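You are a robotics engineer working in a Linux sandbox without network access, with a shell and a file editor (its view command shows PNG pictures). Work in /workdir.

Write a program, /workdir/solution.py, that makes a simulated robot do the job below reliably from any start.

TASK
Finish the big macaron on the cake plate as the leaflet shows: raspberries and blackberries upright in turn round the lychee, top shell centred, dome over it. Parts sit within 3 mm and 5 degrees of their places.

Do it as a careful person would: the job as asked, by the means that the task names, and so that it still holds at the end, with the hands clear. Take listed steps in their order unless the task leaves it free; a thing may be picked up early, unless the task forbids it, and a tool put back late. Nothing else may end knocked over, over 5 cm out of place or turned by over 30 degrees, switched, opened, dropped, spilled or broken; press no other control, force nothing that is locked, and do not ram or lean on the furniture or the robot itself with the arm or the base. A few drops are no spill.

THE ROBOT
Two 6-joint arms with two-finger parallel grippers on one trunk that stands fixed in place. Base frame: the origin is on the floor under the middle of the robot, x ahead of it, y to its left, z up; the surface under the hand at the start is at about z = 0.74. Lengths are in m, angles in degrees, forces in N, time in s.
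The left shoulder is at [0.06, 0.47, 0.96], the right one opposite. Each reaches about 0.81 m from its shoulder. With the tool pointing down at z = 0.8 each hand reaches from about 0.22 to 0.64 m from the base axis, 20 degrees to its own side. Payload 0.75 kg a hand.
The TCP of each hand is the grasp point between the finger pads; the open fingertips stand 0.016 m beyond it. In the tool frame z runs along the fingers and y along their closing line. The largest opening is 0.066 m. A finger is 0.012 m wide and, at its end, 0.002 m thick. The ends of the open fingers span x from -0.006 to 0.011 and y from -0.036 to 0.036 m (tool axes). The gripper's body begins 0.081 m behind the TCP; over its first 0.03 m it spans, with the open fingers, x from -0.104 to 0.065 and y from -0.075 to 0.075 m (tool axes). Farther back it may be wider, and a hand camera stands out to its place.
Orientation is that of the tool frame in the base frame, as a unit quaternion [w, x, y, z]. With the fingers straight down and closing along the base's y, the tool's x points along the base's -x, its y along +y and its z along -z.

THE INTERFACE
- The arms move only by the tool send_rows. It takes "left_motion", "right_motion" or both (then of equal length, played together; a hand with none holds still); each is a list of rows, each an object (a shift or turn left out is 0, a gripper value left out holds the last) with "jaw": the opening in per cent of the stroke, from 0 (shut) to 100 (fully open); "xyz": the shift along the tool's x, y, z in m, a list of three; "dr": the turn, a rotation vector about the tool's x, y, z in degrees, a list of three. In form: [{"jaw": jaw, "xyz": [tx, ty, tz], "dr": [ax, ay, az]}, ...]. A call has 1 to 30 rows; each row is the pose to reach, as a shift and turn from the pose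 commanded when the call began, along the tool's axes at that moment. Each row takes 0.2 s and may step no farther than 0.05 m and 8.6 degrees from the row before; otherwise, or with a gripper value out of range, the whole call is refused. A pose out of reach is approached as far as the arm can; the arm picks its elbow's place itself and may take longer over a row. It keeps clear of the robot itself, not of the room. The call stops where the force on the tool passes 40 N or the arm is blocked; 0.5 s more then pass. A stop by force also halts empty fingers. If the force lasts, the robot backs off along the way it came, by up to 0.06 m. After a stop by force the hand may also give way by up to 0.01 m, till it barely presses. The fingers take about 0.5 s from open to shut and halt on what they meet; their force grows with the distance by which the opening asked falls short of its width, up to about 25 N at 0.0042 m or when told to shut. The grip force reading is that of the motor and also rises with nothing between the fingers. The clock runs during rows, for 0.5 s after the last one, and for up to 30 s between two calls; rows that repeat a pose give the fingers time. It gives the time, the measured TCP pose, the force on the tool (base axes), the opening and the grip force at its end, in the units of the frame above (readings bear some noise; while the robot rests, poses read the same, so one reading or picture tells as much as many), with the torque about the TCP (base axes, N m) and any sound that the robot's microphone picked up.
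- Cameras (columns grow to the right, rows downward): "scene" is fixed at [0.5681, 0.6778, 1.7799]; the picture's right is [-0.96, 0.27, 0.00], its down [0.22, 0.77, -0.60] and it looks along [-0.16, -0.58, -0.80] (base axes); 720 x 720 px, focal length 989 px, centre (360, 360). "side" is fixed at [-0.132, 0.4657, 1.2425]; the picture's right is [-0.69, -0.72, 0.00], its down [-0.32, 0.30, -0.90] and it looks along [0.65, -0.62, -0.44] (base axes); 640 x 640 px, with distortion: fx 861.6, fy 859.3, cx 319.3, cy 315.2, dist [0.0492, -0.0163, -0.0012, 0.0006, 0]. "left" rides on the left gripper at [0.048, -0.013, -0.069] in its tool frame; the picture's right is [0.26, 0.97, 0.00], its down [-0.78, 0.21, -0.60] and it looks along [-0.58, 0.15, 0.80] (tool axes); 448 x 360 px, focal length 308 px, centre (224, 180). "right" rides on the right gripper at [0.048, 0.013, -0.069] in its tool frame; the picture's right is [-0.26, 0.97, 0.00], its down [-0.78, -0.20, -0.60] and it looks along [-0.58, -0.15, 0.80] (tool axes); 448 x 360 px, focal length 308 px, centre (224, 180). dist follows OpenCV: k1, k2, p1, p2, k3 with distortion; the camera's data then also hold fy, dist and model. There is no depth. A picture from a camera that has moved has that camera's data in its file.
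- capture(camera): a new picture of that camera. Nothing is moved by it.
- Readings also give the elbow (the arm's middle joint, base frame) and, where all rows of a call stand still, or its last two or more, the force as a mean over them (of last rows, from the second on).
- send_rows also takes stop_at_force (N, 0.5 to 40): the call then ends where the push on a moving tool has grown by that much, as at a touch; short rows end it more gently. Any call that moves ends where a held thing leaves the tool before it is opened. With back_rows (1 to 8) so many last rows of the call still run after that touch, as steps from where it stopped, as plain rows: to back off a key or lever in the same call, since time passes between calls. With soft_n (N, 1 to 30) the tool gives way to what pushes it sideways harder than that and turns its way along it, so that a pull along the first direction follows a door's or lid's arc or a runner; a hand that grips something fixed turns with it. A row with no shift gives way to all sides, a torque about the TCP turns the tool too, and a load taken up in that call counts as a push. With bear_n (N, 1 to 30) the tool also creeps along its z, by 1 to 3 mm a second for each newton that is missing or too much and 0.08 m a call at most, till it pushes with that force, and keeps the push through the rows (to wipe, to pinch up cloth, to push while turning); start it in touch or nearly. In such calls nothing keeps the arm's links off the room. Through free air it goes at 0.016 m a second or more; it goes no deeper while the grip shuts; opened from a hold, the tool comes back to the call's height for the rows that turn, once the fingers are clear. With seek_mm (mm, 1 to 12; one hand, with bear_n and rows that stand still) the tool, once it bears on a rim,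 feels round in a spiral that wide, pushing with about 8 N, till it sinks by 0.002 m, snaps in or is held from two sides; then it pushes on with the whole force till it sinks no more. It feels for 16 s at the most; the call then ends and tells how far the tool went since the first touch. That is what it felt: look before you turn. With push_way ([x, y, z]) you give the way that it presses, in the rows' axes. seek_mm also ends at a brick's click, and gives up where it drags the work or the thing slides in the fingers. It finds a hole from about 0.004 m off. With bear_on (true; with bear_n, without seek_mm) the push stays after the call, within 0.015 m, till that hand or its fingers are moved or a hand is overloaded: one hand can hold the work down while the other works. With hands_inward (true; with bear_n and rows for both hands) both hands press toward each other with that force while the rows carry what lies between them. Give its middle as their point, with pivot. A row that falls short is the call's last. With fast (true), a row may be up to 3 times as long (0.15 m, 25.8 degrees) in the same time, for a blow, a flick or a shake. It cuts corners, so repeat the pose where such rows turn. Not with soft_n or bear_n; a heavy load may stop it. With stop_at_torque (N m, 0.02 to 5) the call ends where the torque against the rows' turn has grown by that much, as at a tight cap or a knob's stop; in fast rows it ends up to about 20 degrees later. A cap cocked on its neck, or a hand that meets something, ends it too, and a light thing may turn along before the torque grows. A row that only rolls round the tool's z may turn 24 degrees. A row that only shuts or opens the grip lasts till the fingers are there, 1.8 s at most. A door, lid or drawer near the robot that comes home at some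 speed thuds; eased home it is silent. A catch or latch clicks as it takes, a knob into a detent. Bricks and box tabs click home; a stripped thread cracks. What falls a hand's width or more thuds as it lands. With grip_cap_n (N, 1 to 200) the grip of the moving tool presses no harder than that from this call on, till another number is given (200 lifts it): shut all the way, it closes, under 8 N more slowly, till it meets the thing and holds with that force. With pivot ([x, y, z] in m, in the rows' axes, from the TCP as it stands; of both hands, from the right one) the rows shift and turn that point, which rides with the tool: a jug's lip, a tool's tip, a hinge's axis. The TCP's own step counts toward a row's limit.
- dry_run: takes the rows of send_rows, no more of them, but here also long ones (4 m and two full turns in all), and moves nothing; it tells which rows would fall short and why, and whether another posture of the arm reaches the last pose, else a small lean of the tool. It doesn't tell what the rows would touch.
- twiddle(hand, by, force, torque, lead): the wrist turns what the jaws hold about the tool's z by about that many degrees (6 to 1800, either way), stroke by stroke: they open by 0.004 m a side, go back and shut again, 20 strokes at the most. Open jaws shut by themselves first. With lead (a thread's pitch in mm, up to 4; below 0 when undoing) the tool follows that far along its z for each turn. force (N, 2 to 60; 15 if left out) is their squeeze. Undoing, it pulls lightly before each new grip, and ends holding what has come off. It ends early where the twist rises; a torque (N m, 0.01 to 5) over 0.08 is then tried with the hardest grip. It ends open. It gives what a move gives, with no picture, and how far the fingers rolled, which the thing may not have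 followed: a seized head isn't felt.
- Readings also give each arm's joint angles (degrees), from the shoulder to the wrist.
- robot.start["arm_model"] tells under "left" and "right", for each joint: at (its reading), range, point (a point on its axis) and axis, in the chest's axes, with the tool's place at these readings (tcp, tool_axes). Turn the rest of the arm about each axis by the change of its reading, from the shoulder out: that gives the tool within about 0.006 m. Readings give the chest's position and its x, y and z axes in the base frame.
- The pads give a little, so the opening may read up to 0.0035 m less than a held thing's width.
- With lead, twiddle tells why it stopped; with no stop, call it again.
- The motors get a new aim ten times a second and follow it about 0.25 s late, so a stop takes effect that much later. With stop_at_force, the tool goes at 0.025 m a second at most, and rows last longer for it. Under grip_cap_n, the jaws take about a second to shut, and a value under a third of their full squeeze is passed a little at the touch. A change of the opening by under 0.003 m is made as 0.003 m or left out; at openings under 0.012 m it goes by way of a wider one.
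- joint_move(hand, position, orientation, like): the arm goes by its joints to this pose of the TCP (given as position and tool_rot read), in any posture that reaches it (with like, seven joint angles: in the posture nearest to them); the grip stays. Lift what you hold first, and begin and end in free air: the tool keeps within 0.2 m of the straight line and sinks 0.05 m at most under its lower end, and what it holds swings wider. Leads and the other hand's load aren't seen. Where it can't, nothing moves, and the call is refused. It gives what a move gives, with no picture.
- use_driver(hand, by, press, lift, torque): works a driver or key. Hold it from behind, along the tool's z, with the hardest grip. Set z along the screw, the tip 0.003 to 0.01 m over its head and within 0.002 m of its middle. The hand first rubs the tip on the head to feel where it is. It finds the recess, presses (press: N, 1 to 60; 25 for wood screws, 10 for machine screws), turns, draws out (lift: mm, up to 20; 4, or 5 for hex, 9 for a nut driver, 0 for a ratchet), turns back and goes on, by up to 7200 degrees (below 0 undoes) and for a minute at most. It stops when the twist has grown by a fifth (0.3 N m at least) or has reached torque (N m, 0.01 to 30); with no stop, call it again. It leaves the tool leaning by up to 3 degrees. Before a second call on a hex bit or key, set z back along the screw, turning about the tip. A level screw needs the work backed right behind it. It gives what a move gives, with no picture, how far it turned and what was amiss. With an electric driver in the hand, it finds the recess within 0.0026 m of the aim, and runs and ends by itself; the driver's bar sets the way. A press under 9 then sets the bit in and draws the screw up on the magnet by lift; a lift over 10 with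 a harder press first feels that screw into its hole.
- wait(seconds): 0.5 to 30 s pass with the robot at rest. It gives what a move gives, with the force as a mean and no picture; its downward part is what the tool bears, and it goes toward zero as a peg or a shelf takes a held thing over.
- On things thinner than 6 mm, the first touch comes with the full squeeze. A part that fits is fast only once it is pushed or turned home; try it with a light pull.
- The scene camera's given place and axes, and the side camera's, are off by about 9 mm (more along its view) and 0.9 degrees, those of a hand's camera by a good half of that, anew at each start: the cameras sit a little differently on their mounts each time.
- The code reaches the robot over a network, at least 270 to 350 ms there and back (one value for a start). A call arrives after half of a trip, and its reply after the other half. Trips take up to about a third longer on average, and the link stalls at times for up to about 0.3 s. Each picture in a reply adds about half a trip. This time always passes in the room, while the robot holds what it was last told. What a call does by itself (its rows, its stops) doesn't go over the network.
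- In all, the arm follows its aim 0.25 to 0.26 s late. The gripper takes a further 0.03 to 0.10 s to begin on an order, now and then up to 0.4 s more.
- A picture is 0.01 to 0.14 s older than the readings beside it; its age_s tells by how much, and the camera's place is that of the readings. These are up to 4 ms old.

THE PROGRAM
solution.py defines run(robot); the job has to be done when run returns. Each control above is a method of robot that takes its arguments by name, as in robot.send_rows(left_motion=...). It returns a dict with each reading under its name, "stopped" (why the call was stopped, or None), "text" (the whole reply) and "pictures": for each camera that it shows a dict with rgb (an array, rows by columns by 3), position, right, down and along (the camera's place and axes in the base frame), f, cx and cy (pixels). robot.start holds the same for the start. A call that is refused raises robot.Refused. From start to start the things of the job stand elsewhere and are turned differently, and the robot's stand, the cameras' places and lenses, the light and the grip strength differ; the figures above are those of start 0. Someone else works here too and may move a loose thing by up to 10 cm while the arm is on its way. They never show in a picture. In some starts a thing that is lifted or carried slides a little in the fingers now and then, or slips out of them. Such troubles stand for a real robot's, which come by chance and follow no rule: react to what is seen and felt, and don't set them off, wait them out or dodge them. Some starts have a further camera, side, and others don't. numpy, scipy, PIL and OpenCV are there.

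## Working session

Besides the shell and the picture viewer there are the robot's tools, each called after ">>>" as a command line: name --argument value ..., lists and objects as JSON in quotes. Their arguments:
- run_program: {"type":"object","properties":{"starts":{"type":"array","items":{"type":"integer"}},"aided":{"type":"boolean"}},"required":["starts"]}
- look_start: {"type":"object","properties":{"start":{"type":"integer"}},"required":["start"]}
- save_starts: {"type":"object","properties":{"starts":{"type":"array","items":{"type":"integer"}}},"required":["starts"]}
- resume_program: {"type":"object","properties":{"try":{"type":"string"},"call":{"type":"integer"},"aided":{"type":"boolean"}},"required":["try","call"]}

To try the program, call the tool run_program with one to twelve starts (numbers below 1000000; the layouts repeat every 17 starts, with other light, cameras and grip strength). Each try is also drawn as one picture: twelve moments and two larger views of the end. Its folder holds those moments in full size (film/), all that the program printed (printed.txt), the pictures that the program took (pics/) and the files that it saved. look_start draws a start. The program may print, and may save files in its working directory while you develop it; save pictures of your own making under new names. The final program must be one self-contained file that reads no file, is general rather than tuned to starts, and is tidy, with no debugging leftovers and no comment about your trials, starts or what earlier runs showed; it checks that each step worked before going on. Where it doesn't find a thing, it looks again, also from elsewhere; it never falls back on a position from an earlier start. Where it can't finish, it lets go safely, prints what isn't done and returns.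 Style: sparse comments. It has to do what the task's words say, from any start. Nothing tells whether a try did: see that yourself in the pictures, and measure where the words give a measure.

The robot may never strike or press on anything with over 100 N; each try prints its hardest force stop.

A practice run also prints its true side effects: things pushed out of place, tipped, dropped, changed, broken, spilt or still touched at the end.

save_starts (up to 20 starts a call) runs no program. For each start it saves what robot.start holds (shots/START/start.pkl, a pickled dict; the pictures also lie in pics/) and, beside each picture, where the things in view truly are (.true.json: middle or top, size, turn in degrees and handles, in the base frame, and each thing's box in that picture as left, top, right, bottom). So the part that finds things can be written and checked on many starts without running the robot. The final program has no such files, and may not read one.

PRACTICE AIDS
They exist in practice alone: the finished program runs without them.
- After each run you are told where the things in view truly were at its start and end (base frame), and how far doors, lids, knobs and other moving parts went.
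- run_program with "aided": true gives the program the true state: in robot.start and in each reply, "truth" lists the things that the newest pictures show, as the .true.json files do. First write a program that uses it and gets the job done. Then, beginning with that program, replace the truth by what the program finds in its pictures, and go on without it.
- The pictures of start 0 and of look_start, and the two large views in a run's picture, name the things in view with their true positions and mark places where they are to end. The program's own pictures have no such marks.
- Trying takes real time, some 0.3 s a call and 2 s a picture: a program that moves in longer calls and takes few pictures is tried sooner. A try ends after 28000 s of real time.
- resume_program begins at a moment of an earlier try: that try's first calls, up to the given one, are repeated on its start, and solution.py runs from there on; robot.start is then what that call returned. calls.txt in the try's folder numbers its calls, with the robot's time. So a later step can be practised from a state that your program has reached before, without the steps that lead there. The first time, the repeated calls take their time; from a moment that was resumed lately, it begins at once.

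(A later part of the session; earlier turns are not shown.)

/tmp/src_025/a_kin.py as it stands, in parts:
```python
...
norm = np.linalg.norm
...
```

>>> run_program --starts '[400,401,402,403,404,405,406,407,408,409,410,411]'

```text
start 400: the program ran to its end; ended at 730 s after 301 calls; force stops 0; side effects: none; picture: runs/030_start400/film.png
truly, at the start (base frame, m): cake plate middle [0.372, -0.016, 0.757], turned -3.0 degrees; raspberry middle [0.379, 0.24, 0.754], turned -99.0 degrees; blackberry middle [0.413, 0.131, 0.754], turned -49.0 degrees; raspberry middle [0.371, 0.19, 0.754], turned 1.0 degrees; blackberry middle [0.48, 0.224, 0.754], turned 51.0 degrees; raspberry middle [0.363, 0.139, 0.754], turned 101.0 degrees; blackberry middle [0.472, 0.173, 0.754], turned 151.0 degrees; raspberry middle [0.429, 0.232, 0.754], turned -159.0 degrees; blackberry middle [0.463, 0.123, 0.754], turned -109.0 degrees; peeled lychee middle [0.421, 0.181, 0.753], turned -99.0 degrees; rose topped shell middle [0.351, -0.26, 0.759], turned 96.0 degrees; cake dome middle [0.494, -0.317, 0.798], turned 11.0 degrees; shell saucer middle [0.315, -0.177, 0.742], turned -84.0 degrees; fruit dish middle [0.421, 0.181, 0.745], turned -99.0 degrees; leaflet middle [0.729, -0.137, 0.873], turned -81.0 degrees
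truly, at the end (base frame, m): cake plate middle [0.372, -0.016, 0.757], turned -3.0 degrees; raspberry middle [0.349, 0.008, 0.78], turned -123.0 degrees; blackberry middle [0.34, -0.014, 0.78], turned -84.0 degrees; raspberry middle [0.396, 0.005, 0.78], turned -11.0 degrees; blackberry middle [0.373, 0.016, 0.78], turned 66.0 degrees; raspberry middle [0.394, -0.04, 0.78], turned 103.0 degrees; blackberry middle [0.404, -0.018, 0.78], turned 114.0 degrees; raspberry middle [0.349, -0.038, 0.78], turned 173.0 degrees; blackberry middle [0.369, -0.048, 0.78], turned -92.0 degrees; peeled lychee middle [0.372, -0.016, 0.779], turned -113.0 degrees; rose topped shell middle [0.371, -0.016, 0.807], turned 115.0 degrees; cake dome middle [0.371, -0.015, 0.808], turned 46.0 degrees; green macaron box middle [0.325, -0.555, 0.762], turned -2.0 degrees; address label middle [0.505, -0.6, 0.815], turned -90.0 degrees; pink macaron box middle [0.325, -0.638, 0.762], turned 1.0 degrees; label feeder middle [0.531, -0.6, 0.777], turned -90.0 degrees
The macaron is finished and under its dome.

start 401: the program ran to its end; ended at 728 s after 337 calls; force stops 0; side effects: none; picture: runs/030_start401/film.png
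truly, at the start (base frame, m): cake plate middle [0.412, -0.122, 0.757], turned 10.0 degrees; raspberry middle [0.336, 0.154, 0.754], turned -93.0 degrees; blackberry middle [0.382, 0.05, 0.754], turned -43.0 degrees; raspberry middle [0.334, 0.103, 0.754], turned 7.0 degrees; blackberry middle [0.438, 0.149, 0.754], turned 57.0 degrees; raspberry middle [0.331, 0.052, 0.754], turned 107.0 degrees; blackberry middle [0.436, 0.098, 0.754], turned 157.0 degrees; raspberry middle [0.387, 0.152, 0.754], turned -153.0 degrees; blackberry middle [0.433, 0.047, 0.754], turned -103.0 degrees; peeled lychee middle [0.385, 0.101, 0.753], turned -93.0 degrees; rose topped shell middle [0.347, -0.348, 0.76], turned 71.0 degrees; cake dome middle [0.541, -0.339, 0.798], turned 98.0 degrees; fruit dish middle [0.385, 0.101, 0.745], turned -93.0 degrees; shell saucer middle [0.37, -0.307, 0.742], turned -115.0 degrees
truly, at the end (base frame, m): cake plate middle [0.412, -0.122, 0.757], turned 10.0 degrees; raspberry middle [0.439, -0.14, 0.78], turned -148.0 degrees; blackberry middle [0.417, -0.154, 0.78], turned -78.0 degrees; raspberry middle [0.429, -0.095, 0.78], turned -16.0 degrees; blackberry middle [0.38, -0.127, 0.78], turned 62.0 degrees; raspberry middle [0.386, -0.103, 0.78], turned 93.0 degrees; blackberry middle [0.443, -0.117, 0.78], turned 180.0 degrees; raspberry middle [0.393, -0.148, 0.78], turned 175.0 degrees; blackberry middle [0.407, -0.09, 0.78], turned -134.0 degrees; peeled lychee middle [0.411, -0.121, 0.779], turned -97.0 degrees; rose topped shell middle [0.41, -0.122, 0.807], turned 93.0 degrees; cake dome middle [0.412, -0.121, 0.808], turned 127.0 degrees; shell saucer middle [0.37, -0.307, 0.742], turned -115.0 degrees; green macaron box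 middle [0.375, -0.655, 0.762], turned -2.0 degrees; pink macaron box middle [0.375, -0.738, 0.762], turned 1.0 degrees; address label middle [0.555, -0.7, 0.815], turned -90.0 degrees
The macaron is finished and under its dome.

start 402: the program ran to its end; ended at 932 s after 399 calls; force stops 0; side effects: none; picture: runs/030_start402/film.png
truly, at the start (base frame, m): cake plate middle [0.418, -0.11, 0.757], turned -112.0 degrees; raspberry middle [0.378, 0.172, 0.754], turned -95.0 degrees; blackberry middle [0.42, 0.066, 0.754], turned -45.0 degrees; raspberry middle [0.373, 0.121, 0.754], turned 5.0 degrees; blackberry middle [0.48, 0.163, 0.754], turned 55.0 degrees; raspberry middle [0.369, 0.07, 0.754], turned 105.0 degrees; blackberry middle [0.475, 0.112, 0.754], turned 155.0 degrees; raspberry middle [0.429, 0.167, 0.754], turned -155.0 degrees; blackberry middle [0.47, 0.061, 0.754], turned -105.0 degrees; peeled lychee middle [0.424, 0.116, 0.753], turned -95.0 degrees; rose topped shell middle [0.374, -0.419, 0.759], turned 131.0 degrees; cake dome middle [0.568, -0.314, 0.798], turned -74.0 degrees; fruit dish middle [0.424, 0.116, 0.745], turned -95.0 degrees; shell saucer middle [0.355, -0.338, 0.742], turned -73.0 degrees
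truly, at the end (base frame, m): cake plate middle [0.418, -0.11, 0.757], turned -112.0 degrees; raspberry middle [0.389, -0.122, 0.78], turned -119.0 degrees; blackberry middle [0.447, -0.123, 0.78], turned -50.0 degrees; raspberry middle [0.447, -0.098, 0.78], turned -32.0 degrees; blackberry middle [0.405, -0.139, 0.78], turned -8.0 degrees; raspberry middle [0.431, -0.139, 0.78], turned 87.0 degrees; blackberry middle [0.43, -0.079, 0.78], turned 151.0 degrees; raspberry middle [0.405, -0.08, 0.78], turned 157.0 degrees; blackberry middle [0.388, -0.097, 0.78], turned -75.0 degrees; peeled lychee middle [0.418, -0.109, 0.779], turned -71.0 degrees; rose topped shell middle [0.418, -0.109, 0.807], turned 167.0 degrees; cake dome middle [0.419, -0.11, 0.808], turned -48.0 degrees; shell saucer middle [0.355, -0.338, 0.742], turned -73.0 degrees; green macaron box middle [0.375, -0.655, 0.762], turned -2.0 degrees; pink macaron box middle [0.375, -0.738, 0.762], turned 1.0 degrees; address label middle [0.555, -0.7, 0.815], turned -90.0 degrees
The macaron is finished and under its dome.

start 403: the program ran to its end; ended at 759 s after 315 calls; force stops 0; side effects: none; picture: runs/030_start403/film.png
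truly, at the start (base frame, m): cake plate middle [0.49, -0.023, 0.757], turned 89.0 degrees; raspberry middle [0.474, 0.262, 0.754], turned -85.0 degrees; blackberry middle [0.535, 0.165, 0.754], turned -35.0 degrees; raspberry middle [0.479, 0.211, 0.754], turned 15.0 degrees; blackberry middle [0.576, 0.271, 0.754], turned 65.0 degrees; raspberry middle [0.484, 0.16, 0.754], turned 115.0 degrees; blackberry middle [0.581, 0.22, 0.754], turned 165.0 degrees; raspberry middle [0.525, 0.266, 0.754], turned -145.0 degrees; blackberry middle [0.585, 0.169, 0.754], turned -95.0 degrees; peeled lychee middle [0.53, 0.216, 0.753], turned -85.0 degrees; rose topped shell middle [0.653, -0.058, 0.757], turned -178.0 degrees; cake dome middle [0.574, -0.253, 0.798], turned -7.0 degrees; fruit dish middle [0.53, 0.216, 0.745], turned -85.0 degrees; shell saucer middle [0.42, -0.195, 0.742], turned -90.0 degrees
truly, at the end (base frame, m): cake plate middle [0.49, -0.023, 0.757], turned 89.0 degrees; raspberry middle [0.513, -0.045, 0.78], turned -143.0 degrees; blackberry middle [0.491, 0.009, 0.78], turned -20.0 degrees; raspberry middle [0.468, -0.046, 0.78], turned -35.0 degrees; blackberry middle [0.459, -0.022, 0.78], turned 11.0 degrees; raspberry middle [0.467, 0.0, 0.78], turned 103.0 degrees; blackberry middle [0.49, -0.054, 0.78], turned 142.0 degrees; raspberry middle [0.513, -0.001, 0.78], turned 175.0 degrees; blackberry middle [0.523, -0.022, 0.78], turned -142.0 degrees; peeled lychee middle [0.49, -0.022, 0.779], turned -118.0 degrees; rose topped shell middle [0.49, -0.022, 0.807], turned 175.0 degrees; cake dome middle [0.491, -0.022, 0.808], turned 18.0 degrees; green macaron box middle [0.425, -0.555, 0.762], turned -2.0 degrees; pink macaron box middle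 [0.425, -0.638, 0.762], turned 1.0 degrees; address label middle [0.605, -0.6, 0.815], turned -90.0 degrees; shell saucer middle [0.42, -0.195, 0.742], turned -90.0 degrees
The macaron is finished and under its dome.

start 404: the program ran to its end; ended at 723 s after 296 calls; force stops 0; side effects: none; picture: runs/030_start404/film.png
truly, at the start (base frame, m): cake plate middle [0.45, -0.06, 0.757], turned -90.0 degrees; raspberry middle [0.444, 0.177, 0.754], turned -86.0 degrees; blackberry middle [0.501, 0.078, 0.754], turned -36.0 degrees; raspberry middle [0.447, 0.126, 0.754], turned 14.0 degrees; blackberry middle [0.546, 0.183, 0.754], turned 64.0 degrees; raspberry middle [0.45, 0.075, 0.754], turned 114.0 degrees; blackberry middle [0.549, 0.132, 0.754], turned 164.0 degrees; raspberry middle [0.495, 0.18, 0.754], turned -146.0 degrees; blackberry middle [0.552, 0.082, 0.754], turned -96.0 degrees; peeled lychee middle [0.498, 0.129, 0.753], turned -86.0 degrees; rose topped shell middle [0.405, -0.254, 0.76], turned -107.0 degrees; cake dome middle [0.638, -0.278, 0.798], turned -157.0 degrees; shell saucer middle [0.376, -0.248, 0.742], turned -93.0 degrees; fruit dish middle [0.498, 0.129, 0.745], turned -86.0 degrees
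truly, at the end (base frame, m): cake plate middle [0.45, -0.06, 0.757], turned -90.0 degrees; raspberry middle [0.472, -0.083, 0.78], turned -138.0 degrees; blackberry middle [0.45, -0.028, 0.78], turned -10.0 degrees; raspberry middle [0.428, -0.082, 0.78], turned -19.0 degrees; blackberry middle [0.418, -0.059, 0.78], turned 21.0 degrees; raspberry middle [0.427, -0.038, 0.78], turned 102.0 degrees; blackberry middle [0.449, -0.091, 0.78], turned 143.0 degrees; raspberry middle [0.473, -0.038, 0.78], turned 178.0 degrees; blackberry middle [0.483, -0.06, 0.78], turned -140.0 degrees; peeled lychee middle [0.451, -0.06, 0.779], turned -102.0 degrees; rose topped shell middle [0.45, -0.06, 0.807], turned -93.0 degrees; cake dome middle [0.451, -0.059, 0.808], turned -129.0 degrees; green macaron box middle [0.425, -0.605, 0.762], turned -2.0 degrees; shell saucer middle [0.376, -0.248, 0.742], turned -93.0 degrees; pink macaron box middle [0.425, -0.688, 0.762], turned 1.0 degrees; address label middle [0.605, -0.65, 0.815], turned -90.0 degrees
The macaron is finished and under its dome.

start 405: the program ran to its end; ended at 628 s after 273 calls; force stops 0; side effects: none; picture: runs/030_start405/film.png
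truly, at the start (base frame, m): cake plate middle [0.416, 0.042, 0.757], turned -29.0 degrees; raspberry middle [0.41, 0.322, 0.754], turned -97.0 degrees; blackberry middle [0.448, 0.214, 0.754], turned -47.0 degrees; raspberry middle [0.404, 0.271, 0.754], turned 3.0 degrees; blackberry middle [0.511, 0.309, 0.754], turned 53.0 degrees; raspberry middle [0.397, 0.221, 0.754], turned 103.0 degrees; blackberry middle [0.505, 0.258, 0.754], turned 153.0 degrees; raspberry middle [0.461, 0.315, 0.754], turned -157.0 degrees; blackberry middle [0.498, 0.208, 0.754], turned -107.0 degrees; peeled lychee middle [0.454, 0.265, 0.753], turned -97.0 degrees; rose topped shell middle [0.388, -0.235, 0.759], turned 178.0 degrees; cake dome middle [0.565, -0.26, 0.798], turned -1.0 degrees; shell saucer middle [0.393, -0.162, 0.742], turned -113.0 degrees; fruit dish middle [0.454, 0.265, 0.745], turned -97.0 degrees; leaflet middle [0.763, 0.119, 0.873], turned -85.0 degrees
truly, at the end (base frame, m): cake plate middle [0.448, 0.085, 0.757], turned -30.0 degrees; raspberry middle [0.42, 0.101, 0.78], turned -120.0 degrees; blackberry middle [0.417, 0.077, 0.78], turned -74.0 degrees; raspberry middle [0.464, 0.112, 0.78], turned -8.0 degrees; blackberry middle [0.478, 0.093, 0.78], turned 6.0 degrees; raspberry middle [0.432, 0.057, 0.78], turned 91.0 degrees; blackberry middle [0.44, 0.115, 0.78], turned 172.0 degrees; raspberry middle [0.475, 0.069, 0.78], turned -180.0 degrees; blackberry middle [0.455, 0.053, 0.78], turned -74.0 degrees; peeled lychee middle [0.449, 0.083, 0.779], turned -103.0 degrees; rose topped shell middle [0.449, 0.083, 0.807], turned -120.0 degrees; cake dome middle [0.448, 0.084, 0.808], turned 43.0 degrees; green macaron box middle [0.375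, -0.505, 0.762], turned -2.0 degrees; pink macaron box middle [0.375, -0.588, 0.762], turned 1.0 degrees; address label middle [0.555, -0.55, 0.815], turned -90.0 degrees; fruit dish middle [0.454, 0.265, 0.745], turned -97.0 degrees
The macaron is finished and under its dome.

start 406: the program ran to its end; ended at 810 s after 342 calls; force stops 0; side effects: none; picture: runs/030_start406/film.png
truly, at the start (base frame, m): cake plate middle [0.549, -0.144, 0.757], turned 156.0 degrees; raspberry middle [0.376, 0.163, 0.754], turned -104.0 degrees; blackberry middle [0.4, 0.052, 0.754], turned -54.0 degrees; raspberry middle [0.363, 0.114, 0.754], turned -4.0 degrees; blackberry middle [0.475, 0.138, 0.754], turned 46.0 degrees; raspberry middle [0.351, 0.064, 0.754], turned 96.0 degrees; blackberry middle [0.462, 0.089, 0.754], turned 146.0 degrees; raspberry middle [0.425, 0.151, 0.754], turned -164.0 degrees; blackberry middle [0.45, 0.039, 0.754], turned -114.0 degrees; peeled lychee middle [0.413, 0.101, 0.753], turned -104.0 degrees; rose topped shell middle [0.37, -0.437, 0.757], turned -154.0 degrees; cake dome middle [0.544, -0.363, 0.798], turned 112.0 degrees; fruit dish middle [0.413, 0.101, 0.745], turned -104.0 degrees; shell saucer middle [0.37, -0.295, 0.742], turned -90.0 degrees
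truly, at the end (base frame, m): cake plate middle [0.549, -0.144, 0.757], turned 156.0 degrees; raspberry middle [0.561, -0.174, 0.78], turned -146.0 degrees; blackberry middle [0.52, -0.131, 0.78], turned -57.0 degrees; raspberry middle [0.537, -0.115, 0.78], turned -42.0 degrees; blackberry middle [0.537, -0.174, 0.78], turned -43.0 degrees; raspberry middle [0.52, -0.156, 0.78], turned 69.0 degrees; blackberry middle [0.562, -0.115, 0.78], turned 91.0 degrees; raspberry middle [0.578, -0.133, 0.78], turned 148.0 degrees; blackberry middle [0.579, -0.156, 0.78], turned -117.0 degrees; peeled lychee middle [0.55, -0.144, 0.779], turned -140.0 degrees; rose topped shell middle [0.548, -0.144, 0.807], turned -127.0 degrees; cake dome middle [0.549, -0.145, 0.808], turned 133.0 degrees; shell saucer middle [0.37, -0.295, 0.742], turned -90.0 degrees; green macaron box middle [0.375, -0.655, 0.762], turned -2.0 degrees; pink macaron box middle [0.375, -0.738, 0.762], turned 1.0 degrees; address label middle [0.555, -0.7, 0.815], turned -90.0 degrees
The macaron is finished and under its dome.

start 407: the program ran to its end; ended at 1008 s after 421 calls; force stops 0; side effects: none; picture: runs/030_start407/film.png
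truly, at the start (base frame, m): cake plate middle [0.496, -0.071, 0.757], turned 105.0 degrees; raspberry middle [0.347, 0.189, 0.754], turned -78.0 degrees; blackberry middle [0.417, 0.1, 0.754], turned -28.0 degrees; raspberry middle [0.357, 0.14, 0.754], turned 22.0 degrees; blackberry middle [0.447, 0.21, 0.754], turned 72.0 degrees; raspberry middle [0.367, 0.09, 0.754], turned 122.0 degrees; blackberry middle [0.457, 0.16, 0.754], turned 172.0 degrees; raspberry middle [0.397, 0.2, 0.754], turned -138.0 degrees; blackberry middle [0.467, 0.11, 0.754], turned -88.0 degrees; peeled lychee middle [0.407, 0.15, 0.753], turned -78.0 degrees; rose topped shell middle [0.278, -0.093, 0.76], turned -2.0 degrees; cake dome middle [0.409, -0.331, 0.798], turned -175.0 degrees; shell saucer middle [0.319, -0.152, 0.742], turned -93.0 degrees; fruit dish middle [0.407, 0.15, 0.745], turned -78.0 degrees
truly, at the end (base frame, m): cake plate middle [0.496, -0.071, 0.757], turned 105.0 degrees; raspberry middle [0.523, -0.087, 0.78], turned -107.0 degrees; blackberry middle [0.489, -0.039, 0.78], turned -53.0 degrees; raspberry middle [0.513, -0.043, 0.78], turned 0.0 degrees; blackberry middle [0.526, -0.061, 0.78], turned 75.0 degrees; raspberry middle [0.468, -0.053, 0.78], turned 106.0 degrees; blackberry middle [0.505, -0.101, 0.78], turned 133.0 degrees; raspberry middle [0.48, -0.1, 0.78], turned -173.0 degrees; blackberry middle [0.464, -0.079, 0.78], turned -131.0 degrees; peeled lychee middle [0.497, -0.071, 0.779], turned -88.0 degrees; rose topped shell middle [0.495, -0.071, 0.807], turned -20.0 degrees; cake dome middle [0.496, -0.07, 0.808], turned -146.0 degrees; green macaron box middle [0.325, -0.555, 0.762], turned -2.0 degrees; address label middle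 [0.505, -0.6, 0.815], turned -90.0 degrees; pink macaron box middle [0.325, -0.638, 0.762], turned 1.0 degrees; label feeder middle [0.531, -0.6, 0.777], turned -90.0 degrees
The macaron is finished and under its dome.

start 408: the program ran to its end; ended at 866 s after 372 calls; force stops 0; side effects: none; picture: runs/030_start408/film.png
truly, at the start (base frame, m): cake plate middle [0.491, -0.088, 0.757], turned -110.0 degrees; raspberry middle [0.369, 0.203, 0.754], turned -97.0 degrees; blackberry middle [0.407, 0.096, 0.754], turned -47.0 degrees; raspberry middle [0.363, 0.153, 0.754], turned 3.0 degrees; blackberry middle [0.47, 0.19, 0.754], turned 53.0 degrees; raspberry middle [0.356, 0.102, 0.754], turned 103.0 degrees; blackberry middle [0.464, 0.14, 0.754], turned 153.0 degrees; raspberry middle [0.42, 0.197, 0.754], turned -157.0 degrees; blackberry middle [0.457, 0.089, 0.754], turned -107.0 degrees; peeled lychee middle [0.413, 0.146, 0.753], turned -97.0 degrees; rose topped shell middle [0.315, -0.266, 0.76], turned 172.0 degrees; cake dome middle [0.506, -0.333, 0.798], turned 84.0 degrees; fruit dish middle [0.413, 0.146, 0.745], turned -97.0 degrees; shell saucer middle [0.301, -0.237, 0.742], turned -91.0 degrees; leaflet middle [0.724, -0.082, 0.873], turned -93.0 degrees
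truly, at the end (base frame, m): cake plate middle [0.491, -0.088, 0.757], turned -110.0 degrees; raspberry middle [0.463, -0.101, 0.78], turned -129.0 degrees; blackberry middle [0.521, -0.099, 0.78], turned -54.0 degrees; raspberry middle [0.521, -0.074, 0.78], turned 3.0 degrees; blackberry middle [0.481, -0.117, 0.78], turned -35.0 degrees; raspberry middle [0.505, -0.117, 0.78], turned 81.0 degrees; blackberry middle [0.504, -0.058, 0.78], turned -165.0 degrees; raspberry middle [0.476, -0.059, 0.78], turned -133.0 degrees; blackberry middle [0.461, -0.076, 0.78], turned -87.0 degrees; peeled lychee middle [0.491, -0.086, 0.779], turned -140.0 degrees; rose topped shell middle [0.491, -0.088, 0.807], turned 176.0 degrees; cake dome middle [0.492, -0.088, 0.808], turned 108.0 degrees; green macaron box middle [0.325, -0.605, 0.762], turned -2.0 degrees; address label middle [0.505, -0.65, 0.815], turned -90.0 degrees; shell saucer middle [0.301, -0.237, 0.742], turned -91.0 degrees; pink macaron box middle [0.325, -0.688, 0.762], turned 1.0 degrees
The macaron is finished and under its dome.

start 409: the program ran to its end; ended at 851 s after 349 calls; force stops 0; side effects: none; picture: runs/030_start409/film.png
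truly, at the start (base frame, m): cake plate middle [0.452, -0.041, 0.757], turned -90.0 degrees; raspberry middle [0.401, 0.207, 0.754], turned -89.0 degrees; blackberry middle [0.454, 0.106, 0.754], turned -39.0 degrees; raspberry middle [0.402, 0.156, 0.754], turned 11.0 degrees; blackberry middle [0.503, 0.209, 0.754], turned 61.0 degrees; raspberry middle [0.403, 0.105, 0.754], turned 111.0 degrees; blackberry middle [0.504, 0.158, 0.754], turned 161.0 degrees; raspberry middle [0.452, 0.208, 0.754], turned -149.0 degrees; blackberry middle [0.505, 0.107, 0.754], turned -99.0 degrees; peeled lychee middle [0.453, 0.157, 0.753], turned -89.0 degrees; rose topped shell middle [0.287, -0.062, 0.757], turned -119.0 degrees; cake dome middle [0.534, -0.301, 0.798], turned 50.0 degrees; shell saucer middle [0.32, -0.245, 0.742], turned -90.0 degrees; fruit dish middle [0.453, 0.157, 0.745], turned -89.0 degrees
truly, at the end (base frame, m): cake plate middle [0.452, -0.041, 0.757], turned -90.0 degrees; raspberry middle [0.475, -0.064, 0.78], turned -62.0 degrees; blackberry middle [0.484, -0.041, 0.78], turned -53.0 degrees; raspberry middle [0.43, -0.065, 0.78], turned 16.0 degrees; blackberry middle [0.452, -0.073, 0.78], turned 98.0 degrees; raspberry middle [0.43, -0.018, 0.78], turned 104.0 degrees; blackberry middle [0.452, -0.01, 0.78], turned -179.0 degrees; raspberry middle [0.475, -0.019, 0.78], turned -153.0 degrees; blackberry middle [0.421, -0.042, 0.78], turned -133.0 degrees; peeled lychee middle [0.453, -0.042, 0.779], turned -98.0 degrees; rose topped shell middle [0.452, -0.041, 0.807], turned -85.0 degrees; cake dome middle [0.453, -0.041, 0.808], turned 78.0 degrees; green macaron box middle [0.325, -0.605, 0.762], turned -2.0 degrees; address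 label middle [0.505, -0.65, 0.815], turned -90.0 degrees; shell saucer middle [0.32, -0.245, 0.742], turned -90.0 degrees; pink macaron box middle [0.325, -0.688, 0.762], turned 1.0 degrees
The macaron is finished and under its dome.

start 410: the program ran to its end; ended at 797 s after 329 calls; force stops 0; side effects: none; picture: runs/030_start410/film.png
truly, at the start (base frame, m): cake plate middle [0.406, -0.114, 0.757], turned 44.0 degrees; raspberry middle [0.429, 0.171, 0.754], turned -93.0 degrees; blackberry middle [0.475, 0.066, 0.754], turned -43.0 degrees; raspberry middle [0.427, 0.12, 0.754], turned 7.0 degrees; blackberry middle [0.531, 0.165, 0.754], turned 57.0 degrees; raspberry middle [0.424, 0.069, 0.754], turned 107.0 degrees; blackberry middle [0.529, 0.114, 0.754], turned 157.0 degrees; raspberry middle [0.48, 0.168, 0.754], turned -153.0 degrees; blackberry middle [0.526, 0.063, 0.754], turned -103.0 degrees; peeled lychee middle [0.478, 0.117, 0.753], turned -93.0 degrees; rose topped shell middle [0.436, -0.397, 0.759], turned 104.0 degrees; cake dome middle [0.691, -0.363, 0.798], turned -52.0 degrees; fruit dish middle [0.478, 0.117, 0.745], turned -93.0 degrees; shell saucer middle [0.461, -0.325, 0.742], turned -103.0 degrees
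truly, at the end (base frame, m): cake plate middle [0.406, -0.114, 0.757], turned 44.0 degrees; raspberry middle [0.383, -0.136, 0.78], turned -153.0 degrees; blackberry middle [0.438, -0.116, 0.78], turned -28.0 degrees; raspberry middle [0.43, -0.137, 0.78], turned -39.0 degrees; blackberry middle [0.405, -0.145, 0.78], turned 0.0 degrees; raspberry middle [0.429, -0.091, 0.78], turned 96.0 degrees; blackberry middle [0.406, -0.083, 0.78], turned 178.0 degrees; raspberry middle [0.384, -0.09, 0.78], turned -177.0 degrees; blackberry middle [0.374, -0.113, 0.78], turned -142.0 degrees; peeled lychee middle [0.406, -0.113, 0.779], turned -125.0 degrees; rose topped shell middle [0.406, -0.114, 0.807], turned 139.0 degrees; cake dome middle [0.407, -0.115, 0.808], turned -16.0 degrees; shell saucer middle [0.461, -0.325, 0.742], turned -103.0 degrees; green macaron box middle [0.375, -0.655, 0.762], turned -2.0 degrees; pink macaron box middle [0.375, -0.738, 0.762], turned 1.0 degrees; address label middle [0.555, -0.7, 0.815], turned -90.0 degrees
The macaron is finished and under its dome.

start 411: the program ran to its end; ended at 769 s after 322 calls; force stops 0; side effects: none; picture: runs/030_start411/film.png
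truly, at the start (base frame, m): cake plate middle [0.246, -0.101, 0.757], turned 180.0 degrees; raspberry middle [0.385, 0.117, 0.754], turned -91.0 degrees; blackberry middle [0.434, 0.014, 0.754], turned -41.0 degrees; raspberry middle [0.384, 0.066, 0.754], turned 9.0 degrees; blackberry middle [0.487, 0.115, 0.754], turned 59.0 degrees; raspberry middle [0.383, 0.015, 0.754], turned 109.0 degrees; blackberry middle [0.486, 0.064, 0.754], turned 159.0 degrees; raspberry middle [0.436, 0.116, 0.754], turned -151.0 degrees; blackberry middle [0.485, 0.013, 0.754], turned -101.0 degrees; peeled lychee middle [0.435, 0.065, 0.753], turned -91.0 degrees; rose topped shell middle [0.436, -0.195, 0.757], turned 150.0 degrees; cake dome middle [0.404, -0.417, 0.798], turned -118.0 degrees; shell saucer middle [0.27, -0.295, 0.742], turned -90.0 degrees; fruit dish middle [0.435, 0.065, 0.745], turned -91.0 degrees; leaflet middle [0.647, -0.176, 0.873], turned -89.0 degrees
truly, at the end (base frame, m): cake plate middle [0.317, -0.118, 0.757], turned 178.0 degrees; raspberry middle [0.339, -0.141, 0.78], turned -139.0 degrees; blackberry middle [0.284, -0.118, 0.78], turned -18.0 degrees; raspberry middle [0.34, -0.096, 0.78], turned 4.0 degrees; blackberry middle [0.317, -0.085, 0.78], turned 82.0 degrees; raspberry middle [0.295, -0.095, 0.78], turned 110.0 degrees; blackberry middle [0.315, -0.15, 0.78], turned 106.0 degrees; raspberry middle [0.293, -0.139, 0.78], turned 159.0 degrees; blackberry middle [0.349, -0.119, 0.78], turned -82.0 degrees; peeled lychee middle [0.317, -0.117, 0.779], turned -129.0 degrees; rose topped shell middle [0.316, -0.118, 0.807], turned 167.0 degrees; cake dome middle [0.317, -0.117, 0.808], turned -73.0 degrees; shell saucer middle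 [0.27, -0.295, 0.742], turned -90.0 degrees; green macaron box middle [0.275, -0.655, 0.762], turned -2.0 degrees; address label middle [0.455, -0.7, 0.815], turned -90.0 degrees; label feeder middle [0.481, -0.7, 0.777], turned -90.0 degrees
The macaron is finished and under its dome.
```

```bash
cd /workdir; cat > dev/meas.py <<'E'
import numpy as np,sys
for line in sys.stdin:
    if not line.strip(): continue
    v=list(map(float,line.split())); s,px,py,yaw=v[:4]; P=np.array(v[4:]).reshape(-1,2)-[px,py]
    a=np.radians(yaw+45*np.arange(8)); W=32.05*np.c_[np.cos(a),np.sin(a)]
    D=np.linalg.norm(P[:8,None]-W,axis=2); k=D.argmin(1)
    turn=len(set(k))==8 and len(set(k[0::2]%2))==1 and len(set(k[1::2]%2))==1
    print(int(s),'in turn',turn,'berries max %.1f'%D.min(1).max(),'lychee/shell/dome',np.linalg.norm(P[8:],axis=1).round(1))
E
python3 dev/meas.py <<'E'
400 372 -16 -3 349 8 340 -14 396 5 373 16 394 -40 404 -18 349 -38 369 -48 372 -16 371 -16 371 -15
401 412 -122 10 439 -140 417 -154 429 -95 380 -127 386 -103 443 -117 393 -148 407 -90 411 -121 410 -122 412 -121
402 418 -110 -112 389 -122 447 -123 447 -98 405 -139 431 -139 430 -79 405 -80 388 -97 418 -109 418 -109 419 -110
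403 490 -23 89 513 -45 491 9 468 -46 459 -22 467 0 490 -54 513 -1 523 -22 490 -22 490 -22 491 -22
404 450 -60 -90 472 -83 450 -28 428 -82 418 -59 427 -38 449 -91 473 -38 483 -60 451 -60 450 -60 451 -59
405 448 85 -30 420 101 417 77 464 112 478 93 432 57 440 115 475 69 455 53 449 83 449 83 448 84
406 549 -144 156 561 -174 520 -131 537 -115 537 -174 520 -156 562 -115 578 -133 579 -156 550 -144 548 -144 549 -145
407 496 -71 105 523 -87 489 -39 513 -43 526 -61 468 -53 505 -101 480 -100 464 -79 497 -71 495 -71 496 -70
408 491 -88 -110 463 -101 521 -99 521 -74 481 -117 505 -117 504 -58 476 -59 461 -76 491 -86 491 -88 492 -88
409 452 -41 -90 475 -64 484 -41 430 -65 452 -73 430 -18 452 -10 475 -19 421 -42 453 -42 452 -41 453 -41
410 406 -114 44 383 -136 438 -116 430 -137 405 -145 429 -91 406 -83 384 -90 374 -113 406 -113 406 -114 407 -115
411 317 -118 178 339 -141 284 -118 340 -96 317 -85 295 -95 315 -150 293 -139 349 -119 317 -117 316 -118 317 -117
E
head -8 runs/030_start407/calls.txt | cut -c1-200; for d in runs/030_*; do echo $d $(grep -c joint_move $d/calls.txt) $(grep -ci "left the tool\|stopped\|thud" $d/calls.txt); done; grep -c . runs/029_start311/calls.txt; sed -n 333,339p runs/029_start311/calls.txt | cut -c1-200
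```

```text
400 in turn True berries max 1.6 lychee/shell/dome [0.  1.  1.4]
401 in turn True berries max 1.6 lychee/shell/dome [1.4 2.  1. ]
402 in turn True berries max 1.3 lychee/shell/dome [1. 1. 1.]
403 in turn True berries max 1.8 lychee/shell/dome [1.  1.  1.4]
404 in turn True berries max 1.4 lychee/shell/dome [1.  0.  1.4]
405 in turn True berries max 1.7 lychee/shell/dome [2.2 2.2 1. ]
406 in turn True berries max 1.3 lychee/shell/dome [1. 1. 1.]
407 in turn True berries max 2.0 lychee/shell/dome [1. 1. 1.]
408 in turn True berries max 2.0 lychee/shell/dome [2. 0. 1.]
409 in turn True berries max 1.5 lychee/shell/dome [1.4 0.  1. ]
410 in turn True berries max 1.7 lychee/shell/dome [1.  0.  1.4]
411 in turn True berries max 1.5 lychee/shell/dome [1. 1. 1.]
1 1.8 s joint_move
2 3.5 s joint_move
3 6.3 s send_rows
4 6.8 s capture
5 9.4 s send_rows
6 9.8 s capture
7 12.7 s send_rows
8 13.0 s capture
runs/030_start400 3 0
runs/030_start401 2 0
runs/030_start402 3 0
runs/030_start403 2 0
runs/030_start404 2 0
runs/030_start405 2 0
runs/030_start406 2 0
runs/030_start407 3 0
runs/030_start408 2 0
runs/030_start409 3 0
runs/030_start410 2 0
runs/030_start411 3 0
375
333 764.8 s send_rows
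334 765.1 s capture
335 767.5 s send_rows
336 771.0 s send_rows
337 772.0 s joint_move
338 775.3 s send_rows
339 778.2 s send_rows
```

View /workdir/runs/030_start407/film.png

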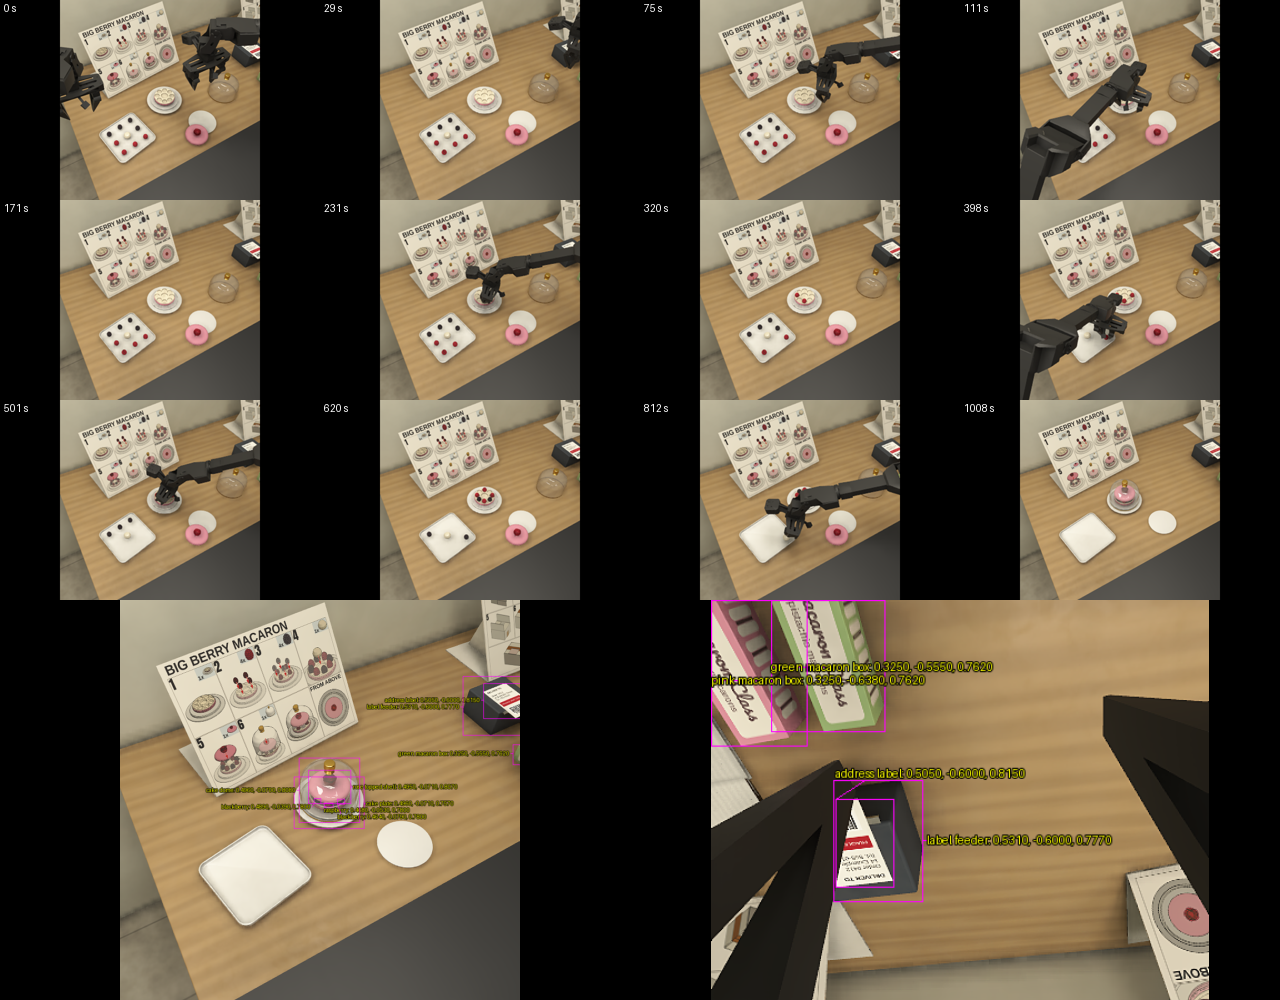

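```bash
cd /workdir; md5sum solution.py /tmp/final_030.py; wc -l solution.py; ls runs | grep 030; for s in 400 402 407 409 411; do echo == $s; cat runs/030_start$s/printed.txt | head -20; grep -n joint_move runs/030_start$s/calls.txt | cut -c1-200; wc -l runs/030_start$s/calls.txt; done
```

```text
18de073f719e2821b9c477e102f1f76a  solution.py
18de073f719e2821b9c477e102f1f76a  /tmp/final_030.py
1851 solution.py
030_start400
030_start401
030_start402
030_start403
030_start404
030_start405
030_start406
030_start407
030_start408
030_start409
030_start410
030_start411
== 400
The macaron is finished and under its dome.
1:1 2.2 s joint_move
2:2 3.8 s joint_move
145:145 361.6 s joint_move
301 runs/030_start400/calls.txt
== 402
The macaron is finished and under its dome.
1:1 2.1 s joint_move
2:2 4.1 s joint_move
273:273 643.4 s joint_move
399 runs/030_start402/calls.txt
== 407
The macaron is finished and under its dome.
1:1 1.8 s joint_move
2:2 3.5 s joint_move
379:379 909.8 s joint_move
421 runs/030_start407/calls.txt
== 409
The macaron is finished and under its dome.
1:1 1.9 s joint_move
2:2 3.6 s joint_move
264:264 642.0 s joint_move
349 runs/030_start409/calls.txt
== 411
The macaron is finished and under its dome.
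1:1 1.8 s joint_move
2:2 3.9 s joint_move
80:80 226.6 s joint_move
322 runs/030_start411/calls.txt
```

```bash
cd /workdir; ls runs/030_start400; ls runs/030_start400/pics | head -20; ls runs/030_start400/pics | wc -l; head -30 runs/030_start400/calls.txt | cut -c1-220; grep -n "joint_move" solution.py
```

```text
calls.txt
film
film.png
pics
printed.txt
solution.py
000_left.json
000_left.png
000_right.json
000_right.png
000_scene.json
000_scene.png
000_side.json
000_side.png
005_left.json
005_left.png
007_left.json
007_left.png
010_left.json
010_left.png
014_right.json
014_right.png
016_right.json
016_right.png
019_right.json
019_right.png
216
1 2.2 s joint_move
2 3.8 s joint_move
3 6.6 s send_rows
4 7.0 s capture
5 9.6 s send_rows
6 10.0 s capture
7 12.6 s send_rows
8 12.9 s capture
9 17.6 s send_rows
10 21.9 s send_rows
11 22.2 s capture
12 24.8 s send_rows
13 25.2 s capture
14 28.0 s send_rows
15 28.4 s capture
16 31.2 s send_rows
17 31.6 s capture
18 33.8 s send_rows
19 37.1 s send_rows
20 37.4 s capture
21 41.9 s send_rows
22 45.1 s send_rows
23 45.5 s capture
24 56.1 s send_rows
25 56.5 s capture
26 60.2 s send_rows
27 60.5 s capture
28 66.0 s send_rows
29 66.3 s capture
30 70.1 s send_rows
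737:        self.call("joint_move", hand=self.side, position=p.tolist(), orientation=[w, x, y, z],
```

```bash
cd /workdir; sed -n 720,745p solution.py; grep -n "go_home\|\.home(\|\.swing(\|def run\|def finish\|def recover\|Trouble" solution.py | head -80; sed -n '/^def run/,$p' solution.py
```

```text
            raise Trouble(f"the {self.side} arm stopped: {reply['stopped'] or 'out of reach'}")

    def send(self, aims, width=None, **options):
        for first in range(0, len(aims), 30):
            p0, R0 = self.chain.pose(self.aim)
            rows = [{"xyz": (R0.T @ (p - p0)).tolist(), "dr": np.degrees(turn_of(R0.T @ R)).tolist()}
                    for p, R in map(self.chain.pose, aims[first:first + 30])]
            if width is not None:
                rows[0]["jaw"] = float(np.clip(100 * width / STROKE, 0, 100))
            self.call("send_rows", **{self.side + "_motion": rows}, **options)
            self.aim = aims[first:first + 30][-1]

    def swing(self, q):
        """Goes to a posture in free air by the robot's own joint move, which also sets the commanded pose."""
        aim = q + self.lag(q, 0) - self.joint_error
        p, R = self.chain.pose(aim)
        x, y, z, w = Rotation.from_matrix(R).as_quat().tolist()
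        self.call("joint_move", hand=self.side, position=p.tolist(), orientation=[w, x, y, z],
                  like=np.degrees(np.insert(aim, 2, 0)).tolist())
        self.aim = aim

    def follow(self, goals, pace=1.0, width=None, joints=True):
        """Runs through joint goals, easing in and out, with the joints' sag and friction made up for."""
        start = self.q
        path = [start]
        for goal in goals:
603:class Trouble(Exception):
716:            raise Trouble(f"{name} was refused: {refusal}") from None
720:            raise Trouble(f"the {self.side} arm stopped: {reply['stopped'] or 'out of reach'}")
767:            raise Trouble(f"the {self.side} arm can't reach {np.round(p, 3)}")
783:                raise Trouble(f"the {self.side} hand doesn't get to its place")
1354:            raise Trouble(f"no clear way for the {arm.side} arm")
1491:            raise Trouble(f"the {arm.side} camera saw too little to be calibrated")
1514:            arm.swing(self.station(arm, 5, 0.27, tilt=0))
1524:                raise Trouble(f"the {arm.side} camera doesn't see its fingers")
1531:            raise Trouble("the cake plate or the fruit dish can't be found")
1555:        raise Trouble("not found: " + (", ".join(kind.name for kind in table.lacking()) or PLATE.name))
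1614:            raise Trouble("the dome isn't where it was")
1631:            raise Trouble(f"the {thing.kind.name} isn't between the fingers")
1654:            raise Trouble(f"the {kind.name} isn't where it was")
1661:            raise Trouble(f"the {kind.name} wasn't caught")
1672:            raise Trouble(f"the {kind.name} has slipped out")
1690:                raise Trouble("the plate isn't where it was")
1695:            raise Trouble("the resting place is taken")
1750:            raise Trouble(f"no {kind.name} can be brought to the plate")
1765:                raise Trouble(f"the {part.kind.name} isn't where it was put")
1773:            raise Trouble("not all parts are to be seen on the plate")
1787:            arm.swing(arm.q)
1825:            except Trouble as error:
1834:    def finish(self, trouble):
1841:            except Trouble as more:
1850:def run(robot):
def run(robot):
    Job(robot).work()
```

```bash
cd /workdir; for p in "400 145" "402 273" "407 379" "409 264" "411 80"; do set -- $p; echo == $1; sed -n "$(($2-14)),$(($2+6))p" runs/030_start$1/calls.txt | tr '\n' ';'; echo; done; ls runs/030_start400/pics/*.png | wc -l; grep -c capture runs/030_start400/calls.txt; cat runs/030_start400/pics/005_left.json
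```

```text
== 400
131 315.6 s send_rows;132 317.5 s send_rows;133 319.4 s send_rows;134 321.2 s send_rows;135 322.7 s send_rows;136 325.3 s send_rows;137 332.2 s send_rows;138 333.4 s send_rows;139 340.1 s send_rows;140 340.5 s capture;141 350.9 s send_rows;142 356.0 s send_rows;143 356.3 s capture;144 360.5 s send_rows;145 361.6 s joint_move;146 365.3 s send_rows;147 365.6 s capture;148 368.4 s send_rows;149 368.8 s capture;150 371.4 s send_rows;151 371.8 s capture;
== 402
259 618.6 s send_rows;260 619.0 s capture;261 621.5 s send_rows;262 624.0 s send_rows;263 624.4 s capture;264 626.3 s send_rows;265 626.7 s capture;266 629.3 s send_rows;267 631.1 s send_rows;268 633.2 s send_rows;269 635.7 s send_rows;270 636.1 s capture;271 638.0 s send_rows;272 642.3 s send_rows;273 643.4 s joint_move;274 650.3 s send_rows;275 651.9 s send_rows;276 654.9 s send_rows;277 655.3 s capture;278 657.9 s send_rows;279 658.3 s capture;
== 407
365 878.0 s send_rows;366 878.3 s capture;367 881.5 s send_rows;368 881.9 s capture;369 884.0 s send_rows;370 885.7 s send_rows;371 887.2 s send_rows;372 889.7 s send_rows;373 896.4 s send_rows;374 896.8 s capture;375 903.9 s send_rows;376 905.9 s send_rows;377 906.2 s capture;378 908.8 s send_rows;379 909.8 s joint_move;380 912.9 s send_rows;381 915.7 s send_rows;382 916.2 s capture;383 918.9 s send_rows;384 919.3 s capture;385 922.1 s send_rows;
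== 409
250 606.0 s send_rows;251 612.9 s send_rows;252 615.2 s send_rows;253 615.5 s capture;254 624.7 s send_rows;255 625.0 s capture;256 627.7 s send_rows;257 628.1 s capture;258 630.1 s send_rows;259 632.6 s send_rows;260 633.0 s capture;261 635.2 s send_rows;262 638.6 s send_rows;263 641.0 s send_rows;264 642.0 s joint_move;265 648.3 s send_rows;266 651.2 s send_rows;267 651.5 s capture;268 654.4 s send_rows;269 654.8 s capture;270 657.4 s send_rows;
== 411
66 191.6 s send_rows;67 194.8 s send_rows;68 195.1 s capture;69 206.4 s send_rows;70 206.7 s capture;71 210.5 s send_rows;72 210.8 s capture;73 213.0 s send_rows;74 215.4 s send_rows;75 215.8 s capture;76 218.5 s send_rows;77 221.9 s send_rows;78 222.3 s capture;79 225.6 s send_rows;80 226.6 s joint_move;81 229.8 s send_rows;82 230.2 s capture;83 232.8 s send_rows;84 233.1 s capture;85 235.2 s send_rows;86 236.7 s send_rows;
108
104
{"position": [0.2825, 0.3398, 1.0711], "right": [0.2295, 0.9732, 0.0142], "down": [0.8097, -0.199, 0.5521], "along": [0.5401, -0.1152, -0.8337], "f": 308.2, "cx": 224.0, "cy": 180.0, "age_s": 0.029}
```

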